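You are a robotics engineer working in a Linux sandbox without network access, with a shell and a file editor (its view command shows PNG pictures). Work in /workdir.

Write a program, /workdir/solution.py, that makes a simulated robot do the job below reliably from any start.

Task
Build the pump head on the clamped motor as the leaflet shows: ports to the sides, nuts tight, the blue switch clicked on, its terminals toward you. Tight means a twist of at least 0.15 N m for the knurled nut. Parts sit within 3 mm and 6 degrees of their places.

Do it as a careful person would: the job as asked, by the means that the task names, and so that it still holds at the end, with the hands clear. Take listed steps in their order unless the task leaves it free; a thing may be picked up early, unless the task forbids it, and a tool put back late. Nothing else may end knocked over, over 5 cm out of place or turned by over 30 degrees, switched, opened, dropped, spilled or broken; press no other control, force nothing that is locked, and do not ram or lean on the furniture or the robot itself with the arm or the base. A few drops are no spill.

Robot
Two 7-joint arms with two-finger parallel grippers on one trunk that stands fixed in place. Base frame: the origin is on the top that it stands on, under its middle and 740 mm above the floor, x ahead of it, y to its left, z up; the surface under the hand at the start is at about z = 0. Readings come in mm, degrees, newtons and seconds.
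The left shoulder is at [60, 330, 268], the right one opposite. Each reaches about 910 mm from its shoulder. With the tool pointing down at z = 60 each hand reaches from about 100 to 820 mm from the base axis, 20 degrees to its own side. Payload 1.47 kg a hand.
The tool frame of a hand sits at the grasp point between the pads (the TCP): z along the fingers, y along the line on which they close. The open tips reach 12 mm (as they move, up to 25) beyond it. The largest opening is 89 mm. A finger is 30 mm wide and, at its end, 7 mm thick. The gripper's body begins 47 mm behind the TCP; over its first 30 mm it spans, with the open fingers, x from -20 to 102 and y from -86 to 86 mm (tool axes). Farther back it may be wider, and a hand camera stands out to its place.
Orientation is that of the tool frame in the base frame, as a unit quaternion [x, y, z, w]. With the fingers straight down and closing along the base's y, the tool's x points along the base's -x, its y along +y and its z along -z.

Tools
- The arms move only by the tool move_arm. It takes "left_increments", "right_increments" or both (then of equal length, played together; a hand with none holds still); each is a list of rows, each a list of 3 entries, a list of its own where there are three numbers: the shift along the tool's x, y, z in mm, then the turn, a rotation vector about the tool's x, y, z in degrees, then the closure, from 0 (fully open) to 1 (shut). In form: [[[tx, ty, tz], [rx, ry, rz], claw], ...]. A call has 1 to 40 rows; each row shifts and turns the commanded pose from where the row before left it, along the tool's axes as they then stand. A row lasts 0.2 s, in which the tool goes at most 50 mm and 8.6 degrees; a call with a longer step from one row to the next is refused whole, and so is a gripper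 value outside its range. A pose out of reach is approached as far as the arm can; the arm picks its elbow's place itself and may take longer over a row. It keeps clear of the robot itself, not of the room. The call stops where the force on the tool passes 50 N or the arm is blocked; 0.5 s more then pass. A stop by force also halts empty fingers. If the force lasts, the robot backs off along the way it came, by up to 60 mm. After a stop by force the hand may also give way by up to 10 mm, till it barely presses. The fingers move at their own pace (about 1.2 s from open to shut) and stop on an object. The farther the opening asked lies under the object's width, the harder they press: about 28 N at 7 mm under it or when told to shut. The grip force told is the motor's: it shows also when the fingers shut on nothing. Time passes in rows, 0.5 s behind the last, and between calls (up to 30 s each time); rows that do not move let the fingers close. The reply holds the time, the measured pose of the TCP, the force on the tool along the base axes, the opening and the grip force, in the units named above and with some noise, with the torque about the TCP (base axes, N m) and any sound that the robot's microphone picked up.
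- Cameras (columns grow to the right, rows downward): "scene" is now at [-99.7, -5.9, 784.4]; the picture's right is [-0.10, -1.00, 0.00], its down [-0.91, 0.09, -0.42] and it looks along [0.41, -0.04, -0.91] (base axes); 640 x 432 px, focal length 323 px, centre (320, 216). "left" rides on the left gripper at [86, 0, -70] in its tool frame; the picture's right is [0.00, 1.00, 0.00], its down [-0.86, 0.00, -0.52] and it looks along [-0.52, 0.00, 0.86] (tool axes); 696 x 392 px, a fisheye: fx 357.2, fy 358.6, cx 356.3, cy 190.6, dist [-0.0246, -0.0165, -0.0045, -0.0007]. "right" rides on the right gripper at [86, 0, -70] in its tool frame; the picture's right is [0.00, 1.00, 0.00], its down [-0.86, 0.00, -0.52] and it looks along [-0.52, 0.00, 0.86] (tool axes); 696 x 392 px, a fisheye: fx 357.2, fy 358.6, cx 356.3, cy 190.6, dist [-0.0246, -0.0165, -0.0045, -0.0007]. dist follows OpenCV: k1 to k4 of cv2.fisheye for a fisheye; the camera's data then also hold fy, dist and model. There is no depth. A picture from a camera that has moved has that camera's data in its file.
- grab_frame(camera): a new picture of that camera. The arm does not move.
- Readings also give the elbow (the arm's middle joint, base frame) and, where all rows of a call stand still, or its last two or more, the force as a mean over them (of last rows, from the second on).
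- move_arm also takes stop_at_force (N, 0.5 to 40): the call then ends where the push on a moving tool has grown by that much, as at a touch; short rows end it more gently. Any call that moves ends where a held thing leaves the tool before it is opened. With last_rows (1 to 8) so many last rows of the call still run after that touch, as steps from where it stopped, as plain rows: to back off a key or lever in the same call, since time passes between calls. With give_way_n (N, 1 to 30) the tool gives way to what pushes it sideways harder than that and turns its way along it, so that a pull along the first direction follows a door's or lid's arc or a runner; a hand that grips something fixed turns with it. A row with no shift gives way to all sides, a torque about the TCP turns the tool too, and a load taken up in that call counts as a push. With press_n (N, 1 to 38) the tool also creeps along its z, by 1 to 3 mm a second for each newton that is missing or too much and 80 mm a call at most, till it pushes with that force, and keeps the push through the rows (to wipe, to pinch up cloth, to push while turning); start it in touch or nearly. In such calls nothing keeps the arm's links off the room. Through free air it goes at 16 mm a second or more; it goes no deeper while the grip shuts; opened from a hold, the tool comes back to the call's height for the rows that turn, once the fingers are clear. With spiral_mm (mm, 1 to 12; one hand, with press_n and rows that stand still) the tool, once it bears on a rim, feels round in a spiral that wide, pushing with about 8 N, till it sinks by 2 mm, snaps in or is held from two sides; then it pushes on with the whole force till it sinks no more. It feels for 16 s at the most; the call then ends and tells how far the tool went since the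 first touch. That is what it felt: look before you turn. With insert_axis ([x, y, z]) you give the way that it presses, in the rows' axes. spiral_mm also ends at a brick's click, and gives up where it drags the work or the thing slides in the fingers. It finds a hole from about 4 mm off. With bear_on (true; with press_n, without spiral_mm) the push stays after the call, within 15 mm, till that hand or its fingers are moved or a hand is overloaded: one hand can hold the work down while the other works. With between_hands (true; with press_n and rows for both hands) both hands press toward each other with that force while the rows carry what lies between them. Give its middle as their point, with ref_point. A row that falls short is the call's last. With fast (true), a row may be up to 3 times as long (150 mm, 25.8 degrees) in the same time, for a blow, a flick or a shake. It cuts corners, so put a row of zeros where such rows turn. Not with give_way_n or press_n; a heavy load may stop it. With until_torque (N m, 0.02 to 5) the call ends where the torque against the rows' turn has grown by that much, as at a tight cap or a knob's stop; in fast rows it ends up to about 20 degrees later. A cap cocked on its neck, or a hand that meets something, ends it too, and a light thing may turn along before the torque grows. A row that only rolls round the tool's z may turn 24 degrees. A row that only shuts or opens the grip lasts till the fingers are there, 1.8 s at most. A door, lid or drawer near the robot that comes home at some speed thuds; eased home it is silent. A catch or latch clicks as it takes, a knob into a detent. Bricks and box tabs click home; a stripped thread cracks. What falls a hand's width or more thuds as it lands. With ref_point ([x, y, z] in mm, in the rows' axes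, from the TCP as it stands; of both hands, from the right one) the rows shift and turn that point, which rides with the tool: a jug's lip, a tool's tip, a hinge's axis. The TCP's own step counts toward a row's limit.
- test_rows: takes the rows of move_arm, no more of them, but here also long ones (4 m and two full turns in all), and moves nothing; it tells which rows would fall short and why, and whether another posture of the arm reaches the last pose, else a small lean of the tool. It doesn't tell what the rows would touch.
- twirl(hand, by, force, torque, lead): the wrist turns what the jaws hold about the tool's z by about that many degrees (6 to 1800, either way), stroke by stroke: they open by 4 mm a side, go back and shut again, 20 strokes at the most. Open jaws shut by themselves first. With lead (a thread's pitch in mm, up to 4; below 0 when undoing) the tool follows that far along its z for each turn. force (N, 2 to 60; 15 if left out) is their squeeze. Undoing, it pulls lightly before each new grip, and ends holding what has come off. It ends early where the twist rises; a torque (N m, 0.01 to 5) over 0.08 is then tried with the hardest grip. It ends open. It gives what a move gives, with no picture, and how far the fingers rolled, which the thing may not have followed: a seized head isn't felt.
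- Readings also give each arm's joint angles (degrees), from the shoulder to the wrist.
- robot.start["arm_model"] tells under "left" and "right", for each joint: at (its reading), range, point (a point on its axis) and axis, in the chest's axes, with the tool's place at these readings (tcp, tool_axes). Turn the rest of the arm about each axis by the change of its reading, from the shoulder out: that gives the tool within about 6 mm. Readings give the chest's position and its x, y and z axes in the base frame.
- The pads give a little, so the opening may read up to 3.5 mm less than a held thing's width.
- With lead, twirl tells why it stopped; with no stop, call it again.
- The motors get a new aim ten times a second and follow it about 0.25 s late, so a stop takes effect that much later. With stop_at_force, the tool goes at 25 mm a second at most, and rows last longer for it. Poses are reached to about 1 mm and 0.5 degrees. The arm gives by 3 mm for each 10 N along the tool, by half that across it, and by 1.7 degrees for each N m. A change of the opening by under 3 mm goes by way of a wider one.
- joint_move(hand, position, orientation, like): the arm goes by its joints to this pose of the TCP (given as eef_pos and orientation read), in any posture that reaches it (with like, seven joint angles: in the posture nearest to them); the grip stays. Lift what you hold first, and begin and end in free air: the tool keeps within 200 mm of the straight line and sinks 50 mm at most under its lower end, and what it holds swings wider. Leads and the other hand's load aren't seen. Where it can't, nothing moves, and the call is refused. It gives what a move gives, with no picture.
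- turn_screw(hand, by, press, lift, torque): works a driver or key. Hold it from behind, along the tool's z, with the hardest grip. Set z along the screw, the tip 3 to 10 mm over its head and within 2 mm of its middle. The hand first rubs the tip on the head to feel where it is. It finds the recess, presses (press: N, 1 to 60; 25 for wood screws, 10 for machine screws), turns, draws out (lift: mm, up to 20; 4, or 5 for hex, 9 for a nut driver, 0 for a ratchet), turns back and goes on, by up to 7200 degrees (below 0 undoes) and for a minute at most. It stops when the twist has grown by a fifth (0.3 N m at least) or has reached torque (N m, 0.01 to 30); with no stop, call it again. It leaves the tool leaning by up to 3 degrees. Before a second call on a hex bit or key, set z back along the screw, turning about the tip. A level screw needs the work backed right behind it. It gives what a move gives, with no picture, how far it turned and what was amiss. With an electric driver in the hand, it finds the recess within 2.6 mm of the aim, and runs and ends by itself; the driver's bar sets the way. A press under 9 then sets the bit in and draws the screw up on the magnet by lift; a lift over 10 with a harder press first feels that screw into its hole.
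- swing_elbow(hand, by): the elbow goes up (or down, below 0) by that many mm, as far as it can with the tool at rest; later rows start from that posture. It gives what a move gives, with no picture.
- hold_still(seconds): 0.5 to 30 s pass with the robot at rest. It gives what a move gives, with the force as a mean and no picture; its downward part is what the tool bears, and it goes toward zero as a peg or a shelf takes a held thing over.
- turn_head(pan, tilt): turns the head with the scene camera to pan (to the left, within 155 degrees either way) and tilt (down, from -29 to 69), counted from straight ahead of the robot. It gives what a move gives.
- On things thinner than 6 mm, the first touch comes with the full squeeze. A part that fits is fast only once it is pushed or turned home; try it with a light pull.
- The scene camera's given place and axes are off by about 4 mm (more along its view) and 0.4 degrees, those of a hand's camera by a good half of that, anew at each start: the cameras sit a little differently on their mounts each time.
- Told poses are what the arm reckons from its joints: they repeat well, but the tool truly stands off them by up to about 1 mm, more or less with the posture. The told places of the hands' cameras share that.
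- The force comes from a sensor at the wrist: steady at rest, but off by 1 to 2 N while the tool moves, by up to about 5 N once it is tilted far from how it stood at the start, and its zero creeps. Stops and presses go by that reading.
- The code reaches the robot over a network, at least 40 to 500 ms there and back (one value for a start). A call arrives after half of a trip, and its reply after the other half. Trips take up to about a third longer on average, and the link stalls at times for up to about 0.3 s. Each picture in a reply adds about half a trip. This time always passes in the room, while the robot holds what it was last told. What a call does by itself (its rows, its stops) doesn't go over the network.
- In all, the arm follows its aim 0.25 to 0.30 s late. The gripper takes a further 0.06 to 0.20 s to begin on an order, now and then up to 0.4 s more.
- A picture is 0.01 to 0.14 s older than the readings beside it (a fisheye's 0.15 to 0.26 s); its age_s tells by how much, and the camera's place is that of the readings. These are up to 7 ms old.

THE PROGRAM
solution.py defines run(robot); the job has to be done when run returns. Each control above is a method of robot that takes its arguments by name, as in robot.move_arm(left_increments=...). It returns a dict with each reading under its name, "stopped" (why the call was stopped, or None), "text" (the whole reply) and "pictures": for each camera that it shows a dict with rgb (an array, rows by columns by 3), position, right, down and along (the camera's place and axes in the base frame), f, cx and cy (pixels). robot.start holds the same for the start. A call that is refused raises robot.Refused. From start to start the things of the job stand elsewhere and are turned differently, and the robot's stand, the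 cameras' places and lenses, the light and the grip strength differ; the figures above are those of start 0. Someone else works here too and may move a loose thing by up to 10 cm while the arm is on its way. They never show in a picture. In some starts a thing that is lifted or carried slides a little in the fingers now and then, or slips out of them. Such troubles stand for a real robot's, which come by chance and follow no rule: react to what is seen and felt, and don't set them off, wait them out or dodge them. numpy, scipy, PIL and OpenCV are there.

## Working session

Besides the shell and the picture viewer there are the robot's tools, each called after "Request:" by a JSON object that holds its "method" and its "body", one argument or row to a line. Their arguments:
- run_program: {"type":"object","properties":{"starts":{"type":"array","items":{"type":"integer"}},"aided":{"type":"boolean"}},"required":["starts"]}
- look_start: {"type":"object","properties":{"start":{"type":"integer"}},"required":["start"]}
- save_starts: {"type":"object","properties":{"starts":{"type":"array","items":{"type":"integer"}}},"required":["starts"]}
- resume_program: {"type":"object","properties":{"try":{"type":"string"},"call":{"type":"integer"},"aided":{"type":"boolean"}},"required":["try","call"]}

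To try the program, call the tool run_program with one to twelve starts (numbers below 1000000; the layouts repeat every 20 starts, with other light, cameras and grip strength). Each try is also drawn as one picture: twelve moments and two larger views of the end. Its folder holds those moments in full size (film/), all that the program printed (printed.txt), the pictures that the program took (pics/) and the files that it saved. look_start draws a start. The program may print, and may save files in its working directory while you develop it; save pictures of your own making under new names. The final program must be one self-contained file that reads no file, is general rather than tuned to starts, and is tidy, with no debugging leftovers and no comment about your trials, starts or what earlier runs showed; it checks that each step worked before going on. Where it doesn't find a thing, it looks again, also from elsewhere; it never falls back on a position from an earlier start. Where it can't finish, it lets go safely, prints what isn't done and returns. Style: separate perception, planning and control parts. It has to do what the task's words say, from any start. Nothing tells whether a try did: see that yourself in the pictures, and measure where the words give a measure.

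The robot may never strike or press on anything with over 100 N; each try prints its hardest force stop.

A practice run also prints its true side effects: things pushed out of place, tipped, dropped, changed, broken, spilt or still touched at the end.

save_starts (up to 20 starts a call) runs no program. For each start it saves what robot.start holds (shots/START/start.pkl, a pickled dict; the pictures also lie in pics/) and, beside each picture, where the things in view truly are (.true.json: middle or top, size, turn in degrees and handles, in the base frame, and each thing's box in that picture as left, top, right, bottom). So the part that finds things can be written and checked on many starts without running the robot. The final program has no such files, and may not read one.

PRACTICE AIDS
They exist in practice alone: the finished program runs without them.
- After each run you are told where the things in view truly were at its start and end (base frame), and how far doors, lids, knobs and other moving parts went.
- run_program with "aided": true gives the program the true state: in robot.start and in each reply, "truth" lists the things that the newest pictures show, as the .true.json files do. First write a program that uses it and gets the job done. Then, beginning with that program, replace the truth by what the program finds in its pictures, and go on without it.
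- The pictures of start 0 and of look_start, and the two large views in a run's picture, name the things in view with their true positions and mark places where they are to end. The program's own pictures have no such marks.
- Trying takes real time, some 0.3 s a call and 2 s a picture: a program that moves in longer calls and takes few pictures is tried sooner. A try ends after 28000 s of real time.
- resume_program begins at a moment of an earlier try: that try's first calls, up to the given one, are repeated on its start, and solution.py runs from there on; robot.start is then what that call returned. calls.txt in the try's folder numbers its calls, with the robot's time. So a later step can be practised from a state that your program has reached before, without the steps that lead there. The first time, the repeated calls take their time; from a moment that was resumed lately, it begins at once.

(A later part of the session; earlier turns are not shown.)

Request:
{"method": "resume_program", "body": {
  "try": "012_start3",
  "call": 231,
  "aided": true
}}

```text
start 3: the program crashed; ended at 615 s after 38 calls; force stops 2, the hardest at 56 N; side effects: none; picture: runs/013_start3/film.png
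truly, at the start (base frame, mm): cam bearing middle [185.0, 308.0, 6.0], turned -179.0 degrees; drive housing middle [274.0, 82.0, 12.0], turned -99.0 degrees; pump diaphragm middle [408.0, 46.0, 6.0], turned -135.0 degrees; valve plate middle [368.0, 230.0, 6.0], turned -165.0 degrees; check valve middle [418.0, -141.0, 9.0], turned -48.0 degrees; check valve middle [491.0, -254.0, 9.0], turned 170.0 degrees; check valve middle [538.0, -364.0, 9.0], turned -135.0 degrees; head cover middle [228.0, -215.0, 12.0], turned -41.0 degrees; knurled nut middle [190.0, -382.0, 11.0], turned -61.0 degrees; knurled nut middle [200.0, -53.0, 11.0], turned 131.0 degrees; knurled nut middle [358.0, -208.0, 11.0], turned 15.0 degrees; pressure switch middle [389.0, -534.0, 13.0], turned 9.0 degrees; leaflet middle [595.0, 51.0, 133.0], turned -87.0 degrees
truly, at the end (base frame, mm): drive housing middle [308.0, -50.0, 116.0], turned -90.0 degrees; pump diaphragm middle [308.0, -50.0, 125.0], turned -90.0 degrees; valve plate middle [307.0, -50.0, 137.0], turned -90.0 degrees; check valve middle [284.0, -49.0, 144.0], turned -69.0 degrees; check valve middle [307.0, -36.0, 144.0], turned 49.0 degrees; check valve middle [433.0, -331.0, 7.0], turned 157.0 degrees; head cover middle [228.0, -215.0, 12.0], turned -41.0 degrees; knurled nut middle [190.0, -382.0, 11.0], turned -61.0 degrees; knurled nut middle [200.0, -53.0, 11.0], turned 131.0 degrees; knurled nut middle [335.0, -50.0, 171.0], turned 15.0 degrees; pressure switch middle [389.0, -534.0, 13.0], turned 9.0 degrees; leaflet middle [595.0, 51.0, 133.0], turned -87.0 degrees
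he arm can: row 2 (row 2: the arm would meet the robot's body; short by 15.0 mm and 0.0 degrees)
right joints allow a turn about the tool's z of: [0.0, -360.0]
chest position: [0.1, -0.1, 268.0]
chest axes: [[1.0, 0.0, 0.0], [0.0, 1.0, 0.0], [0.0, 0.0, 1.0]]
head pan, tilt: [-6.1, 60.1]
stops so far: 2, the hardest at 56 N
FAR clock: 614.3
left_eef_pos: [330.0, 400.0, 329.4]
left_orientation: [0.001, 1.0, 0.0, 0.002]
left_contact_force: [0.2, 0.0, 0.0]
left_ft_torque: [0.01, 0.04, -0.01]
left_finger_gap: 78.3
left_grasp_force: 0.0
left_joint angles: [38.3, -50.9, -32.5, 132.6, -24.7, 93.0, -165.1]
left_elbow: [-79.0, 476.0, 487.0]
right_eef_pos: [205.8, -53.6, 186.4]
right_orientation: [-0.071, 0.997, 0.0, 0.001]
right_contact_force: [-0.3, 0.1, 0.3]
right_ft_torque: [-0.01, -0.04, 0.0]
right_finger_gap: 35.7
right_grasp_force: 0.0
right_joint angles: [-29.4, -92.8, 58.1, 143.4, 65.1, 110.6, 175.3]
right_elbow: [-174.0, -147.1, 280.9]
right hand out of reach, approached as far as the arm can: row 1 (row 1: the arm would meet the robot's body; short by 15.0 mm and 0.0 degrees)
right joints allow a turn about the tool's z of: [0.0, -360.0]
chest position: [0.1, -0.1, 268.0]
chest axes: [[1.0, 0.0, 0.0], [0.0, 1.0, 0.0], [0.0, 0.0, 1.0]]
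head pan, tilt: [-6.1, 60.1]
stops so far: 2, the hardest at 56 N
at knurled nut t 614.3 pos [205.8, -53.6, 186.4] err [0. 0. 0.] [0. 0. 0.] F [-0.3, 0.1, 0.3] T [-0.01, -0.04, 0.0] gap 35.7 g 0.0 q [-29.4, -92.8, 58.1, 143.4, 65.1, 110.6, 175.3]
Traceback (most recent call last):
  File "solution.py", line 88, in run
    h = pick(a, name, xy, yaw, 19, 11, 0)
  File "solution.py", line 67, in pick
    a.go(p, claw=1, n=1); a.go(p, n=2); a.st('gripped'); shot(a, name + ' grip')
    ~~~~^^^^^^^^^^^^^^^^
  File "solution.py", line 36, in go
    return s.send(s.rows(p, R, claw, step, astep, n), **kw)
           ~~~~~~^^^^^^^^^^^^^^^^^^^^^^^^^^^^^^^^^^^^^^^^^^
  File "solution.py", line 28, in send
    rep = s.r.move_arm(**{s.side + '_increments': rows[i:i + 40]}, **kw)
Refused: row 1 steps farther than a row can; nothing moved
```

```bash
cd /workdir; d=$(ls -d runs/* | tail -1); echo $d; grep -av -E "^(right_|left_|chest|head|STOPPED.*changed|up |at |released)" $d/printed.txt | sed 's/the force on the tool changed.*//' | cut -c1-600
```

```text
runs/013_start3
gripped t 420.0 pos [357.9, -207.1, 36.2] err [-0.1  0.9  0. ] [ 0.24 -0.24 -0.32] F [0.1, 0.1, 0.4] T [-0.01, 0.0, 0.0] gap 19.1 g 28.1 q [77.2, -6.1, -57.4, 159.1, -12.3, 24.5, -58.6]
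   TRUTH [([190.0, -382.0, 11.0], -61.0, 0, [0.0, 21.0]), ([200.0, -53.0, 11.0], 131.0, 0, [0.0, 21.0]), ([358.0, -208.0, 50.0], 15.0, 0, [40.0, 61.0])]
   TRUTH [([190.0, -382.0, 11.0], -61.0, 0, [0.0, 21.0]), ([200.0, -53.0, 11.0], 131.0, 0, [0.0, 21.0]), ([335.0, -52.0, 183.0], 15.0, 0, [172.0, 193.0])]
hover t 432.0 pos [334.6, -50.7, 210.3] err [-0.6 -0.1  0.1] [ 0.24 -0.08 -0.32] F [0.1, 0.1, -0.3] T [-0.02, 0.02, 0.0] gap 19.1 g 27.8 q [78.2, -16.2, -30.6, 134.4, -9.5, 59.8, -36.4]
lowered t 434.5 pos [334.7, -48.9, 203.8] err [0. 0. 0.] [0. 0. 0.] F [0.7, 3.4, -0.1] T [0.03, 0.02, 0.01] gap 19.1 g 28.4 q [78.1, -15.5, -30.7, 135.0, -9.2, 58.4, -36.7]
   bottom at 167.6 ['stops so far: 2, the hardest at 56 N', "stopped in row 4 (right hand): 
   TRUTH [([190.0, -382.0, 11.0], -61.0, 0, [0.0, 21.0]), ([200.0, -53.0, 11.0], 131.0, 0, [0.0, 21.0]), ([335.0, -50.0, 176.0], 15.0, 0, [166.0, 187.0])]
twirl t 501.2 pos [334.8, -49.4, 201.0] err [ 0.1 -0.5 -2.8] [ -1.45  -0.18 159.8 ] F [-0.1, 0.0, 0.1] T [-0.01, -0.02, 0.0] gap 29.6 g 0.0 q [12.7, -15.5, 31.5, 135.4, 8.6, 57.9, 149.0]
['stops so far: 2, the hardest at 56 N', 'fingers rolled: 1100.0', 'strokes: 7'] None ['chest position', 'chest axes', 'head pan, tilt', 'stops so far', 'fingers rolled', 'strokes', 'truth', 'pictures']
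   TRUTH [([190.0, -382.0, 11.0], -61.0, 0, [0.0, 21.0]), ([200.0, -53.0, 11.0], 131.0, 0, [0.0, 21.0]), ([335.0, -50.0, 174.0], -5.0, 0, [163.0, 184.0])]
twirl t 561.5 pos [334.8, -50.1, 197.6] err [ 0.  -0.7 -3.4] [  0.76   0.34 -40.09] F [-0.1, 0.0, 0.1] T [-0.01, -0.02, 0.0] gap 29.6 g 0.1 q [-18.2, -26.0, 58.6, 134.8, 25.0, 61.6, 175.7]
['stops so far: 2, the hardest at 56 N', 'fingers rolled: 940.0', 'strokes: 6'] None ['chest position', 'chest axes', 'head pan, tilt', 'stops so far', 'fingers rolled', 'strokes', 'truth', 'pictures']
   TRUTH [([190.0, -382.0, 11.0], -61.0, 0, [0.0, 21.0]), ([200.0, -53.0, 11.0], 131.0, 0, [0.0, 21.0]), ([335.0, -50.0, 172.0], 135.0, 0, [161.0, 182.0])]
twirl t 598.4 pos [334.6, -49.4, 196.4] err [-0.2  0.7 -1.2] [-1.300e-01 -1.000e-02  8.603e+01] F [-0.2, 0.1, 0.0] T [-0.01, -0.03, 0.0] gap 29.6 g 0.1 q [2.2, -17.0, 40.9, 135.6, 13.3, 57.9, 99.2]
['stops so far: 2, the hardest at 56 N', 'fingers rolled: 274.0', 'strokes: 4', 'stopped: the twist at the wrist rose to the torque asked for'] the twist at the wrist rose to the torque asked for ['chest position', 'chest axes', 'head pan, tilt', 'stops so far', 'fingers rolled', 'strokes', 'truth', 'pictures']
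   TRUTH [([190.0, -382.0, 11.0], -61.0, 0, [0.0, 21.0]), ([200.0, -53.0, 11.0], 131.0, 0, [0.0, 21.0]), ([335.0, -50.0, 171.0], 15.0, 0, [161.0, 182.0])]
['stops so far: 2, the hardest at 56 N']
   TRUTH [([190.0, -382.0, 11.0], -61.0, 0, [0.0, 21.0]), ([200.0, -53.0, 11.0], 131.0, 0, [0.0, 21.0]), ([335.0, -50.0, 171.0], 15.0, 0, [161.0, 182.0])]
FAR clock: 609.6
right hand out of reach, approached as far as the arm can: row 15 (row 15: the arm would meet the robot's body; short by 9.0 mm and 8.0 degrees)
right joints allow a turn about the tool's z of: [0.0, -360.0]
stops so far: 2, the hardest at 56 N
FAR clock: 611.1
right hand out of reach, approached as far as the arm can: row 2 (row 2: the arm would meet the robot's body; short by 15.0 mm and 0.0 degrees)
right joints allow a turn about the tool's z of: [0.0, -360.0]
stops so far: 2, the hardest at 56 N
FAR clock: 614.3
right hand out of reach, approached as far as the arm can: row 1 (row 1: the arm would meet the robot's body; short by 15.0 mm and 0.0 degrees)
right joints allow a turn about the tool's z of: [0.0, -360.0]
stops so far: 2, the hardest at 56 N
Traceback (most recent call last):
  File "solution.py", line 88, in run
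    h = pick(a, name, xy, yaw, 19, 11, 0)
  File "solution.py", line 67, in pick
    a.go(p, claw=1, n=1); a.go(p, n=2); a.st('gripped'); shot(a, name + ' grip')
    ~~~~^^^^^^^^^^^^^^^^
  File "solution.py", line 36, in go
    return s.send(s.rows(p, R, claw, step, astep, n), **kw)
           ~~~~~~^^^^^^^^^^^^^^^^^^^^^^^^^^^^^^^^^^^^^^^^^^
  File "solution.py", line 28, in send
    rep = s.r.move_arm(**{s.side + '_increments': rows[i:i + 40]}, **kw)
Refused: row 1 steps farther than a row can; nothing moved
```

```bash
cd /workdir && ls -la . exp tools tmp runs | head -150
```

```text
.:
total 48
drwxr-xr-x  9 agent agent 4096 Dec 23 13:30 .
drwxr-xr-x 22 root  root  4096 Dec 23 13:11 ..
drwxr-xr-x  2 agent agent 4096 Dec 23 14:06 exp
drwxr-xr-x  2 agent agent 4096 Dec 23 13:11 pics
drwxr-xr-x 14 agent agent 4096 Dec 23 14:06 runs
drwxr-xr-x 22 agent agent 4096 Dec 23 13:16 shots
-rw-r--r--  1 agent agent 5608 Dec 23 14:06 solution.py
drwxr-xr-x  3 agent agent 4096 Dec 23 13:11 start0
drwxr-xr-x  2 agent agent 4096 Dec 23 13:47 tmp
drwxr-xr-x  2 agent agent 4096 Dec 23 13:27 tools

exp:
total 52
drwxr-xr-x 2 agent agent 4096 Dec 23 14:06 .
drwxr-xr-x 9 agent agent 4096 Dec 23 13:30 ..
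-rw-r--r-- 1 agent agent  652 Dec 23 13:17 e1.py
-rw-r--r-- 1 agent agent 2002 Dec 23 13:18 e2.py
-rw-r--r-- 1 agent agent 2198 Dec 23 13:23 e3.py
-rw-r--r-- 1 agent agent 1753 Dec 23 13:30 e4.py
-rw-r--r-- 1 agent agent 2005 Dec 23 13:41 e5.py
-rw-r--r-- 1 agent agent 1868 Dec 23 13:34 e6.py
-rw-r--r-- 1 agent agent  454 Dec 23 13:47 e7.py
-rw-r--r-- 1 agent agent 1148 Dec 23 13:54 e8.py
-rw-r--r-- 1 agent agent  845 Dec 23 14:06 e9.py
-rw-r--r-- 1 agent agent 2604 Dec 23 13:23 lib0.py
-rw-r--r-- 1 agent agent 2159 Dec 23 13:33 lib1.py

runs:
total 56
drwxr-xr-x 14 agent agent 4096 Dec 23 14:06 .
drwxr-xr-x  9 agent agent 4096 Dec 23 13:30 ..
drwxr-xr-x  3 agent agent 4096 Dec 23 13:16 002_start3
drwxr-xr-x  4 agent agent 4096 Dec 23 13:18 003_start3
drwxr-xr-x  4 agent agent 4096 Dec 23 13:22 004_start3
drwxr-xr-x  4 agent agent 4096 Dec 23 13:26 005_start3
drwxr-xr-x  4 agent agent 4096 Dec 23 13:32 006_start3
drwxr-xr-x  4 agent agent 4096 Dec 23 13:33 007_start3
drwxr-xr-x  4 agent agent 4096 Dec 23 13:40 008_start3
drwxr-xr-x  4 agent agent 4096 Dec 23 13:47 009_start3
drwxr-xr-x  4 agent agent 4096 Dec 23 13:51 010_start3
drwxr-xr-x  4 agent agent 4096 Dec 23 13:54 011_start3
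drwxr-xr-x  4 agent agent 4096 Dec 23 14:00 012_start3
drwxr-xr-x  4 agent agent 4096 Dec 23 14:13 013_start3

tmp:
total 19388
drwxr-xr-x 2 agent agent    4096 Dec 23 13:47 .
drwxr-xr-x 9 agent agent    4096 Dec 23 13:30 ..
-rw-r--r-- 1 agent agent 1789242 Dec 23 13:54 a.png
-rw-r--r-- 1 agent agent     497 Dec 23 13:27 cal3L.pkl
-rw-r--r-- 1 agent agent     332 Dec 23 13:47 cal3R.pkl
-rw-r--r-- 1 agent agent     687 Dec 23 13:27 f1.py
-rw-r--r-- 1 agent agent    3549 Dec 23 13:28 f2.py
-rw-r--r-- 1 agent agent    1025 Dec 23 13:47 f3.py
-rw-r--r-- 1 agent agent 2943134 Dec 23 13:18 leaf.png
-rw-r--r-- 1 agent agent 3156533 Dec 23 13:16 m0.png
-rw-r--r-- 1 agent agent 2952395 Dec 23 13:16 m12.png
-rw-r--r-- 1 agent agent 2944953 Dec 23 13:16 m16.png
-rw-r--r-- 1 agent agent 3020936 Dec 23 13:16 m4.png
-rw-r--r-- 1 agent agent 3008365 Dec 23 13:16 m8.png

tools:
total 16
drwxr-xr-x 2 agent agent 4096 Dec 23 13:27 .
drwxr-xr-x 9 agent agent 4096 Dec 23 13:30 ..
-rw-r--r-- 1 agent agent 5329 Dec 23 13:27 geo.py
```

```bash
cd /workdir && cat tools/geo.py && cat exp/lib0.py exp/lib1.py
```

```text
import numpy as np, cv2, pickle
from scipy.spatial.transform import Rotation as Rot
from scipy.optimize import least_squares
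from scipy.ndimage import map_coordinates
def Rz(a):
    a=np.radians(a); c,s=np.cos(a),np.sin(a); return np.array([[c,-s,0],[s,c,0],[0,0,1.]])
class View:
    def __init__(s,pic):
        s.pic=pic; s.rgb=pic['rgb']; s.p0=np.array(pic['position'],float)
        M=np.array([pic['right'],pic['down'],pic['along']]).T; u,_,vt=np.linalg.svd(M); s.R0=u@vt
        s.f=np.array([pic['f'],pic.get('fy',pic['f'])]); s.c=np.array([pic['cx'],pic['cy']]); s.k=pic.get('dist')
        s.mount(np.zeros(6)); s.im=cv2.GaussianBlur(s.rgb.astype(np.float32),(0,0),0.7)
    def mount(s,m):
        s.p=s.p0+s.R0@m[:3]; s.R=s.R0@Rot.from_rotvec(m[3:],degrees=True).as_matrix()
    def proj(s,P):
        q=(np.asarray(P,float)-s.p)@s.R
        if s.k is None: return q[...,:2]/q[...,2:]*s.f+s.c
        r=np.hypot(q[...,0],q[...,1])+1e-9; t=np.arctan2(r,q[...,2]); t2=t*t; k=s.k
        td=t*(1+t2*(k[0]+t2*(k[1]+t2*(k[2]+t2*k[3]))))
        return q[...,:2]*(td/r)[...,None]*s.f+s.c
    def ray(s,uv):
        x=(np.asarray(uv,float)-s.c)/s.f
        if s.k is None: d=np.concatenate([x,np.ones_like(x[...,:1])],-1)
        else:
            td=np.linalg.norm(x,axis=-1)+1e-12; t=td.copy(); k=s.k
            for _ in range(8):
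                t2=t*t; t=td/(1+t2*(k[0]+t2*(k[1]+t2*(k[2]+t2*k[3]))))
            d=np.concatenate([x*(np.sin(t)/td)[...,None],np.cos(t)[...,None]],-1)
        d=d@s.R.T; return d/np.linalg.norm(d,axis=-1,keepdims=True)
    def onz(s,uv,z):
        d=s.ray(uv); return s.p+d*((z-s.p[2])/d[...,2])[...,None]
    def ortho(s,c,z,half,res,yaw=0):
        g=np.arange(-half,half+1e-6,res); X,Y=np.meshgrid(g,-g)
        P=np.stack([X,Y,0*X],-1)@Rz(yaw).T+[c[0],c[1],z]; uv=s.proj(P).astype(np.float32)
        return cv2.remap(s.rgb,uv[...,0],uv[...,1],cv2.INTER_CUBIC)
def tri(views,uvs):
    A=np.zeros((3,3));b=np.zeros(3)
    for v,uv in zip(views,uvs):
        d=v.ray(uv);M=np.eye(3)-np.outer(d,d);A+=M;b+=M@v.p
    return np.linalg.solve(A,b)
def arc(c,r,z,a0=0,a1=360,n=24):
    a=np.radians(a0+(a1-a0)*(np.arange(n)+.5)/n)
    return np.c_[c[0]+r*np.cos(a),c[1]+r*np.sin(a),np.full(n,z),-np.sin(a),np.cos(a),np.zeros(n)]
def seg(a,b,n=10):
    a=np.array(a,float);b=np.array(b,float);t=((np.arange(n)+.5)/n)[:,None];d=(b-a)/np.linalg.norm(b-a)
    return np.c_[a+t*(b-a),np.tile(d,(n,1))]
def rect(w,h,z,n=10,c=(0,0)):
    p=[(c[0]+w,c[1]-h,z),(c[0]+w,c[1]+h,z),(c[0]-w,c[1]+h,z),(c[0]-w,c[1]-h,z)]
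    return np.vstack([seg(p[i],p[(i+1)%4],n) for i in range(4)])
def place(E,x,y,yaw,z=0):
    R=Rz(yaw); return np.c_[E[:,:3]@R.T+[x,y,z],E[:,3:]@R.T]
def trefoil(z,rb=28,R=35,re=7,hole=None):
    a=np.degrees(np.arcsin(re/rb))+2; x0=np.sqrt(rb*rb-re*re)+1
    one=[arc((0,0),rb,z,a,120-a,16),seg((x0,-re,z),(R,-re,z),3),arc((R,0),re,z,-90,90,10),seg((R,re,z),(x0,re,z),3)]
    if hole: one.append(arc((R,0),hole,z,n=12))
    one=np.vstack(one); return np.vstack([place(one,0,0,120*k) for k in range(3)])
def measure(v,E,rad):
    uv=v.proj(E[:,:3]); t=v.proj(E[:,:3]+.1*E[:,3:])-uv; t/=np.linalg.norm(t,axis=1,keepdims=True)+1e-9; n=np.c_[t[:,1],-t[:,0]]
    s=np.arange(-rad-1,rad+1.01,.5); Q=(uv[:,None]+s[None,:,None]*n[:,None]).astype(np.float32)
    pr=np.stack([map_coordinates(v.im[...,c],[Q[...,1],Q[...,0]],order=3,mode='nearest') for c in range(3)],-1)
    g=np.linalg.norm(pr[:,2:]-pr[:,:-2],axis=2); s=s[1:-1]
    pk=(g[:,1:-1]>=g[:,2:])&(g[:,1:-1]>g[:,:-2]); sc=g[:,1:-1]*pk*np.exp(-.5*(s[1:-1]/rad)**2); i=sc.argmax(1)+1; r=np.arange(len(E))
    a,b,c=g[r,i-1],g[r,i],g[r,i+1]; off=s[i]+.5*np.clip(.5*(a-c)/(a-2*b+c-1e-9),-.5,.5)
    h,w=v.rgb.shape[:2]; ok=(sc.max(1)>4)&(uv[:,0]>4)&(uv[:,1]>4)&(uv[:,0]<w-4)&(uv[:,1]<h-4)
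    return uv+off[:,None]*n,n,ok*np.minimum(1,b/25)
def fit(views,model,P,free,rads=(8,5,3,2,1.5),mount=None,verbose=True):
    P=dict(P); fm=mount is None; m=np.zeros(6) if fm else np.array(mount)
    for rad in rads:
        for v in views: v.mount(m)
        M=[measure(v,model(P,v),rad) for v in views]
        def res(x):
            Q=dict(P);Q.update(zip(free,x)); mm=x[len(free):] if fm else m; out=[]
            for v,(q,n,w) in zip(views,M):
                v.mount(mm); out.append(((v.proj(model(Q,v)[:,:3])-q)*n).sum(1)*w)
            if fm: out.append(mm/np.array([2,2,2,.25,.25,.25])*.3)
            return np.concatenate(out)
        x0=np.r_[[P[k] for k in free],m if fm else []]
        r=least_squares(res,x0,loss='cauchy',f_scale=max(.3,rad/5)); P.update(zip(free,r.x))
        if fm: m=r.x[len(free):]
    for v in views: v.mount(m)
    if verbose: print({k:round(float(P[k]),2) for k in free},np.round(m,2),'mad',np.median(abs(r.fun[r.fun!=0])).round(3))
    return P,m
def overlay(v,E,S=400,pad=15):
    uv=v.proj(E[:,:3]); lo=uv.min(0)-pad;hi=uv.max(0)+pad;c=(lo+hi)/2;w=(hi-lo).max();k=S/w
    A=np.array([[k,0,S/2-k*c[0]],[0,k,S/2-k*c[1]]]); im=cv2.warpAffine(v.rgb[...,::-1],A,(S,S),flags=cv2.INTER_CUBIC)
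    for p in uv@A[:,:2].T+A[:,2]: cv2.circle(im,(int(p[0]*16),int(p[1]*16)),16,(0,255,255),-1,cv2.LINE_AA,4)
    return im
def sheet(ims,cols,fn='tmp/a.png'):
    ims=list(ims)
    while len(ims)%cols: ims.append(0*ims[0])
    cv2.imwrite(fn,np.vstack([np.hstack(ims[i:i+cols]) for i in range(0,len(ims),cols)]))
import numpy as np, cv2, pickle, json
from scipy.spatial.transform import Rotation as Rot

DOWN = np.diag([-1.0, 1.0, -1.0])
def Rz(a): return Rot.from_euler('z', a, degrees=True).as_matrix()
def Ry(a): return Rot.from_euler('y', a, degrees=True).as_matrix()
def Rx(a): return Rot.from_euler('x', a, degrees=True).as_matrix()
CAMP = np.array([86., 0, -70]); CAMA = np.array([-0.5175, 0, 0.8556])

class Arm:
    def __init__(s, robot, side):
        s.r = robot; s.side = side; s.claw = 0.0; s.last = robot.start; s.sync(robot.start)
    def sync(s, rep):
        s.p = np.array(rep[s.side + '_eef_pos'], float); s.R = Rot.from_quat(rep[s.side + '_orientation']).as_matrix()
    def rows(s, p, R=None, claw=None, step=45, astep=8, n=None):
        R = s.R if R is None else R
        claw = s.claw if claw is None else claw
        p = np.array(p, float)
        rv = Rot.from_matrix(s.R.T @ R).as_rotvec(degrees=True)
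        n = n or int(max(1, np.ceil(np.linalg.norm(p - s.p) / step), np.ceil(np.linalg.norm(rv) / astep)))
        out = []; Rk = s.R; d = (p - s.p) / n; dR = Rot.from_rotvec(rv / n, degrees=True).as_matrix()
        for k in range(n):
            out.append([(Rk.T @ d).tolist(), (rv / n).tolist(), float(claw)]); Rk = Rk @ dR
        s.p = p; s.R = R; s.claw = claw
        return out
    def send(s, rows, **kw):
        for i in range(0, len(rows), 40):
            rep = s.r.move_arm(**{s.side + '_increments': rows[i:i + 40]}, **kw)
            s.last = rep
            if rep['stopped']:
                print('STOPPED', rep['stopped']); s.sync(rep); break
            if np.linalg.norm(np.array(rep[s.side + '_eef_pos']) - s.p) > 4 and not kw:
                print('FAR', rep['text']); s.sync(rep); break
        return rep
    def go(s, p, R=None, claw=None, step=45, astep=8, n=None, **kw):
        return s.send(s.rows(p, R, claw, step, astep, n), **kw)
    def look(s, target, dist, R):
        p = np.array(target, float) - R @ (CAMP + dist * CAMA)
        return s.go(p, R)
    def st(s, tag='', rep=None):
        r = rep or s.last; k = s.side + '_'
        Rm = Rot.from_quat(r[k + 'orientation']).as_matrix()
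        print(tag, 't', r['clock'], 'pos', r[k + 'eef_pos'], 'err', np.round(np.array(r[k + 'eef_pos']) - s.p, 1), np.round(Rot.from_matrix(Rm @ s.R.T).as_rotvec(degrees=True), 2), 'F', r[k + 'contact_force'], 'T', r[k + 'ft_torque'], 'gap', r[k + 'finger_gap'], 'g', r[k + 'grasp_force'], 'q', r[k + 'joint angles'])
def thing(rep, name):
    t = rep['truth']
    t = t['things'] if isinstance(t, dict) else t
    return [x for x in t if x['name'] == name]
def reach(g): return 25.2 - 55 + np.sqrt(55 ** 2 - ((g - 18) / 2) ** 2)
def cl(g): return float(np.clip(1 - g / 88.7, 0, 1))
OUT = []
def extra(rep):
    std = ('clock', 'chest', 'head pan')
    return [l for l in rep['text'].split('\n') if not l.startswith(std) and not l.startswith(('left_', 'right_')) and 'joints allow' not in l]
def shot(a, tag):
    a.go(a.p, n=1)
    rep = a.r.grab_frame(camera=a.side)
    OUT.append((tag, rep['pictures'][a.side], dict({k: v for k, v in a.last.items() if k not in ('pictures', 'truth')}, truth=rep.get('truth'), side=a.side)))
    pickle.dump(OUT, open('closeups.pkl', 'wb'))
    return rep
def tr(rep, name): print('   TRUTH', [(t['centre'], t['yaw'], t['tilt'], t['foot_top_z']) for t in thing(rep, name)])
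def pick(a, name, xy, yaw, width, tipz, off, opening=None, zc=260):
    R = Rz(yaw) @ DOWN; p = np.array([xy[0], xy[1], tipz + reach(width - 1)]) - R[:, 0] * off
    a.go(np.append(a.p[:2], max(a.p[2], zc)))
    a.go(np.append(p[:2], zc), R, claw=cl(opening or width + 16))
    a.go(p + [0, 0, 45]); shot(a, name + ' pre')
    a.go(p, step=15); a.st('at ' + name)
    a.go(p, claw=1, n=1); a.go(p, n=2); a.st('gripped'); shot(a, name + ' grip')
    a.go(p + [0, 0, 40], step=20); tr(shot(a, name + ' held'), name)
    a.go(np.append(p[:2], zc)); a.st('up')
    return p[2]
def hover(a, name, xy, z, yaw, h, off):
    R = Rz(yaw) @ DOWN; p = np.array([xy[0], xy[1], z + h]) - R[:, 0] * off
    a.go(np.append(p[:2], a.p[2]), R)
    a.go(p, step=15); tr(shot(a, name + ' hover'), name); a.st('hover')
def lower(a, z, h, f=5):
    rep = a.go(np.append(a.p[:2], z + h), step=3, stop_at_force=f); a.st('lowered')
    b = rep[a.side + '_eef_pos'][2] - h; print('   bottom at', round(b, 1), extra(rep)); return b
def spiral(a, h, n=12, mm=3):
    rep = a.go(a.p, n=10, press_n=n, spiral_mm=mm); a.st('spiral'); a.sync(rep)
    b = rep[a.side + '_eef_pos'][2] - h; print('   bottom at', round(b, 1), extra(rep)); return b
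def release(a, name, g):
    rep = a.go(a.p, claw=cl(g), n=1); print(extra(rep)); a.go(a.p, n=1); a.st('released')
    a.go(np.append(a.p[:2], 235), step=20); tr(shot(a, name + ' done'), name)
```

```bash
cd /workdir && cat exp/e5.py exp/e8.py exp/e9.py exp/e6.py; cat tmp/f2.py; cat tmp/f3.py
```

```text
def run(robot):
    L = Arm(robot, 'left'); Rr = Arm(robot, 'right')
    M = np.array([300.24, -49.64])
    Rr.go([330, -400, 380])
    R = Rz(170) @ Ry(-20) @ DOWN
    g = np.array([185, 308, 5.]) - R[:, 2] * reach(29) + R[:, 0] * -6
    L.go([300, 290, 250], Rz(90) @ DOWN); L.go([300, 290, 200], R, claw=cl(46))
    L.go(g - R[:, 2] * 60); shot(L, 'cam tilt'); L.go(g, step=15); L.st(); L.go(L.p, claw=1, n=1); shot(L, 'cam tilt grip')
    L.go(g + [10, 0, 30]); L.go(g + [115, 42, 30]); L.go(g + [115, 42, -3], step=3, stop_at_force=4); L.st(); L.go(L.p, claw=cl(46), n=1); L.go(L.p + [0, 0, 80])
    tr(shot(L, 'cam moved'), 'cam bearing')
    L.go(L.p + [0, 0, 100], Rz(100) @ DOWN)
    h = pick(L, 'cam bearing', (300, 350), 31, 30, 3, 6.5)
    hover(L, 'cam bearing', M + [0, -2.3], 175, 120, h, 6.5)
    lower(L, 121, h); shot(L, 'cam bearing near')
    if lower(L, 103, h) > 110: spiral(L, h)
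    release(L, 'cam bearing', 35)
    for name, xy, yaw, pyaw, tipz, seat in (('drive housing', (267, 83), 21, 30, 10, 104), ('pump diaphragm', (403, 51), -15, 30, 3, 119), ('valve plate', (366.3, 238), 15.2, 30, 3, 131)):
        h = pick(L, name, np.array(xy) + 7.75 * Rz({'drive housing': 111, 'pump diaphragm': 75, 'valve plate': -74.8}[name])[:2, 0], yaw, 69.5, tipz, 0)
        ear = {'drive housing': 120, 'pump diaphragm': 120, 'valve plate': 0}[name]
        if name == 'valve plate': pyaw = 90
        hover(L, name, M + 7.75 * Rz(ear)[:2, 0], 174, pyaw, h, 0)
        b = lower(L, seat - 2, h)
        if b > seat + 15:
            spiral(L, h); lower(L, seat - 2, h)
        shot(L, name + ' low')
        release(L, name, 78)
    L.go([330, 300, 300], DOWN)
    m = np.array([300, -50, 104.])
    for yaw in (0, -60, -120, -180):
        R = Rz(yaw) @ Ry(31) @ DOWN
        if yaw == 0: Rr.look(m + [0, 0, 60], 220, R)
        Rr.look(m, 165, R); shot(Rr, 'motor')
        R = Rz(yaw) @ DOWN
        Rr.go(m + [0, 0, 100], R); shot(Rr, 'motor')
    Rr.go([300, -100, 280], Rz(-90) @ DOWN)
def run(robot):
    L = Arm(robot, 'left'); Rr = Arm(robot, 'right'); L.claw = 1
    M = np.array([300.24, -49.64]); name = 'valve plate'
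    h = 3 + reach(68.5)
    hover(L, name, M + [7.75, 0], 174, 90, h, 0)
    if L.last['left_finger_gap'] < 50: return
    b = lower(L, 129, h)
    if b > 150:
        spiral(L, h); lower(L, 129, h)
    release(L, name, 78)
    L.go([330, 400, 330], DOWN)
    M = np.array([300.23, -50.62]); name = 'check valve'; a = Rr
    for xy, ang, yaw, off in (((418, -141), 180, 0, -4), ((491, -254), 60, -120, -4), ((538, -364), 300, -60, 4)):
        h = pick(a, name, xy, 0 if ang != 180 else 20, 14, 11.5, off)
        hover(a, name, M + 15 * Rz(ang)[:2, 0], 148, yaw, h, off)
        if a.last['right_finger_gap'] < 10: return
        if lower(a, 133, h) > 139: spiral(a, h)
        release(a, name, 18)
    name = 'head cover'
    h = pick(a, name, np.array([223.55, -221.73]) + 7.75 * Rz(49)[:2, 0], -41, 69.5, 4, 0)
    hover(a, name, M + [7.75, 0], 174, -90.25, h, 0)
    if a.last['right_finger_gap'] < 10: return
    if lower(a, 141, h) > 150:
        spiral(a, h); lower(a, 141, h)
    release(a, name, 78)
def run(robot):
    a = Arm(robot, 'right'); a.claw = cl(78)
    M = np.array([300.23, -50.62]); name = 'knurled nut'
    for xy, ang, yaw, pyaw in (((358, -208), 0, -90, -90), ((200, -53), 120, 0, -60)):
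        h = pick(a, name, xy, yaw, 19, 11, 0)
        hover(a, name, M + 35 * Rz(ang)[:2, 0], 174, pyaw, h, 0)
        if a.last['right_finger_gap'] < 10: return
        b = lower(a, 160, h)
        shot(a, 'nut low')
        if ang: spiral(a, h, 8, 2)
        tr(shot(a, 'nut low'), name)
        for i in range(4):
            rep = robot.twirl(hand='right', by=1800, force=15, torque=0.25, lead=0.8)
            a.last = rep; a.st('twirl'); a.sync(rep); print(extra(rep), rep['stopped'], list(rep.keys())[-8:]); tr(rep, name)
            if rep['stopped']: break
        a.claw = cl(rep['right_finger_gap'])
        release(a, name, 28)
import time
def path_rows(a, wps):
    p, R = a.p, a.R; rows = []
    for q, S in wps:
        q = np.array(q, float)
        rows.append([(R.T @ (q - p)).tolist(), Rot.from_matrix(R.T @ S).as_rotvec(degrees=True).tolist(), 0.6]); p, R = q, S
    return rows
def test(a, xy, yaw, tilt, z=8):
    R = Rz(yaw) @ Ry(tilt) @ DOWN
    g = np.array([xy[0], xy[1], z]) - R[:, 2] * 25
    pre = g - R[:, 2] * 70
    base = np.array([60, 330 if a.side == 'left' else -330]); d = pre[:2] - base; r = np.linalg.norm(d)
    top = np.append(base + d / r * max(r, 240), 240)
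    wps = [(a.p + (top - a.p) * k / 3, Rz(yaw * k / 3) @ Ry(tilt * k / 3) @ DOWN) for k in (1, 2, 3)] + [(pre, R), (g, R)]
    t = a.r.test_rows(**{a.side + '_increments': path_rows(a, wps)})['text']
    if t.startswith('every'): return ' ok '
    return t.split('row')[1].strip('s ')[0] + ('B' if 'body' in t else 'O' if 'other' in t.replace('another', '') else 'J' if 'joint' in t else '?') + ('p' if 'another posture' in t else ' ') + ' '
def run(robot):
    L = Arm(robot, 'left'); Rr = Arm(robot, 'right')
    Rr.go([340, -330, 300]); L.go([330, 450, 380])
    t0 = time.time()
    opts = [(0, 0), (-45, 0), (-90, 0), (-135, 0), (-180, 0), (-270, 0), (0, 20), (0, 35), (0, 45), (-180, -20), (-180, -35), (-180, -45)]
    print(opts)
    for b in (0, 50, 100, -45, -80):
        for r in (100, 120, 140, 160, 180, 210):
            xy = np.array([60, -330]) + r * Rz(b)[:2, 0]
            print(f'{b:4d} {r:4d}', ' '.join(test(Rr, xy, b + y, t) for y, t in opts), np.round(xy))
    print(time.time() - t0)
    for xy in ((101, -18), (118, 13), (32, -130), (53, -87), (103, -88), (143, -5), (67, 153), (49, 213), (185, 308), (122, 215), (151, -585), (420, -571), (548, -293), (300, 170), (330, 200)):
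        print(xy, ' '.join(test(Rr, xy, y, 0) for y in (90, 45, 0, -45, -90, -135, -180, -225, -270)))
import sys; sys.path.insert(0,'tools')
from geo import *
o=pickle.load(open('runs/005_start3/closeups.pkl','rb'));o4=pickle.load(open('runs/004_start3/closeups.pkl','rb'))
V=[View(p) for t,p,r in o];V4=[View(p) for t,p,r in o4]
PM,m=pickle.load(open('tmp/cal3L.pkl','rb'))
for v in V+V4[:19]: v.mount(m)
ims=[]
def plate(P,v):
    E=np.vstack([trefoil(P['z'],P['rb'],P['R'],P['re'],P['rh'])]+[arc(Rz(60+120*k)[:2,0]*P['Rp'],P['rp'],P['z']) for k in range(3)]+[arc(Rz(60+120*k)[:2,0]*P['Rp'],P['r2'],P['z2'],n=10) for k in range(3)])
    return place(E,P['x'],P['y'],P['yaw'])
def init(c,yaw): 
    e=Rz(yaw+90)[:2,0]; p=np.array(c)-7.75*e; print('truth',p,yaw+90); return dict(x=p[0],y=p[1],yaw=yaw+90)
P=dict(init((368,230),-165),z=12,rb=27,R=35,re=7.5,rh=3,Rp=15,rp=7.5,r2=3.5,z2=3)
P,_=fit(V[12:16],plate,P,list(P),rads=(5,3,2,1.5),mount=m); ims+=[overlay(V[13],plate(P,0))]
def dia(P,v):
    E=np.vstack([trefoil(P['z'],P['rb'],P['R'],P['re'],P['rh'])]+[arc(Rz(60+120*k)[:2,0]*P['Rp'],P['rp'],P['z']) for k in range(3)])
    return place(E,P['x'],P['y'],P['yaw'])
P=dict(init((408,46),-135),z=12,rb=27,R=35,re=7.5,rh=3,Rp=13.5,rp=9.5)
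P,_=fit(V[20:22],dia,P,list(P),rads=(5,3,2,1.5),mount=m); ims+=[overlay(V[21],dia(P,0))]
def hou(P,v):
    E=np.vstack([trefoil(P['z'],P['rb'],P['R'],P['re'],P['rh']),arc((0,0),P['ri'],P['z'])])
    return place(E,P['x'],P['y'],P['yaw'])
P=dict(init((274,82),-99),z=24,rb=27,R=35,re=7.5,rh=3,ri=23)
P,_=fit(V[22:24]+V4[6:7],hou,P,list(P),rads=(5,3,2,1.5),mount=m); ims+=[overlay(V[23],hou(P,0))]
def cam(P,v):
    a=np.degrees(np.arccos(P['fl']/P['rh']));w=P['rh']*np.sin(np.radians(a))
    E=np.vstack([arc((0,0),P[k],12) for k in ('r1','r2','r3','r4')]+[arc((P['e'],0),P['rh'],12,-90+a,270-a,14),seg((P['e']-w,-P['fl'],12),(P['e']+w,-P['fl'],12),5)])
    return place(E,P['x'],P['y'],P['yaw'])
P=dict(x=185,y=308,yaw=-179,r1=15,r2=13,r3=11,r4=10,e=2.5,rh=4.3,fl=3.2)
P,_=fit(V[16:20],cam,P,list(P),rads=(2,2,1.5),mount=m); ims+=[overlay(V[16],cam(P,0),pad=5)]
def cov(P,v):
    E=np.vstack([trefoil(P['z'],P['rb'],P['R'],P['re'],P['rh']),rect(P['w1'],P['h1'],P['z2']),rect(P['w2'],P['h2'],P['z2'])])
    return place(E,P['x'],P['y'],P['yaw'])
P=dict(init((228,-215),-41),z=18,rb=27,R=35,re=7.5,rh=3,w1=11.5,h1=15.5,w2=7.5,h2=11,z2=24)
P,mr=fit(V4[19:23],cov,P,[k for k in P if k!='R'],rads=(5,4,3,2,1.5)); ims+=[overlay(V4[20],cov(P,0)),overlay(V4[19],cov(P,0))]
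def sw(P,v): return place(rect(P['w'],P['h'],P['z']),P['x'],P['y'],P['yaw'])
P=dict(x=388.5,y=-530,yaw=99,w=13,h=17,z=24)
P,_=fit(V4[31:37],sw,P,list(P),rads=(6,4,3,2,1.5),mount=mr); ims+=[overlay(V4[32],sw(P,0),pad=30),overlay(V4[38],sw(P,0),pad=30)]
def nut(P,v): return place(np.vstack([arc((0,0),P['r'],P['z']),arc((0,0),P['r2'],P['z'],n=12)]),P['x'],P['y'],0)
P=dict(x=358,y=-208,z=21,r=10,r2=2.7)
P,_=fit(V4[23:27],nut,P,list(P),rads=(4,3,2,1.5),mount=mr); ims+=[overlay(V4[24],nut(P,0),pad=25)]
P=dict(x=491,y=-254,z=18,r=7,r2=5)
P,_=fit(V4[27:31],nut,P,list(P),rads=(3,3,2,1.5),mount=mr); ims+=[overlay(V4[28],nut(P,0),pad=25)]
# vertical section through the motor in the side view
v=V[24]
for c,z0,z1,w in (((335.2,-49.7),150,190,20),((300.2,-49.7),90,130,20)):
    X,Z=np.meshgrid(np.linspace(-w,w,400),np.linspace(z1,z0,400)); uv=v.proj(np.stack([c[0]+X,c[1]+0*X,Z],-1)).astype(np.float32)
    im=cv2.remap(v.rgb[...,::-1].copy(),uv[...,0],uv[...,1],cv2.INTER_CUBIC)
    for z in range(z0,z1,5): y=int((z1-z)*10); cv2.line(im,(0,y),(130,y),(0,255,255),1); cv2.putText(im,str(z),(0,y),0,.5,(0,255,255))
    ims.append(im)
sheet(ims,4)
import sys; sys.path.insert(0,'tools')
from geo import *
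o=pickle.load(open('runs/009_start3/closeups.pkl','rb'))
V=[View(p) for t,p,r in o[27:35]]
def model(P,v):
    E=np.vstack([trefoil(P['zf'],27,35,7.5),rect(50,65,P['zp'],20)]+[arc(Rz(60+120*k)[:2,0]*13,9.5,P['zf']) for k in range(3)])
    return place(E,P['x'],P['y'],P['yaw'])
P=dict(x=300,y=-50,yaw=0,zf=131,zp=8)
P,m=fit(V,model,P,list(P),rads=(6,4,3,2,1.5))
for v in V: fit([v],model,P,['x','y','yaw'],rads=(2,1.5),mount=m)
pickle.dump((P,m),open('tmp/cal3R.pkl','wb'))
V4=[View(p) for t,p,r in pickle.load(open('runs/004_start3/closeups.pkl','rb'))]
def cov(P,v):
    E=np.vstack([trefoil(18,27,35,7.5,3),rect(12,15,24),rect(7.4,10.5,24)])
    return place(E,P['x'],P['y'],P['yaw'],P['z'])
fit(V4[19:23],cov,dict(x=224,y=-222,yaw=48.5,z=0),['x','y','yaw','z'],rads=(4,2,1.5),mount=m)
def sw(P,v): return place(rect(P['w'],P['h'],P['z']),P['x'],P['y'],P['yaw'])
P=dict(x=389,y=-530,yaw=98.5,w=13,h=17,z=25)
P,_=fit(V4[31:37],sw,P,list(P),rads=(4,3,2,1.5),mount=m)
```

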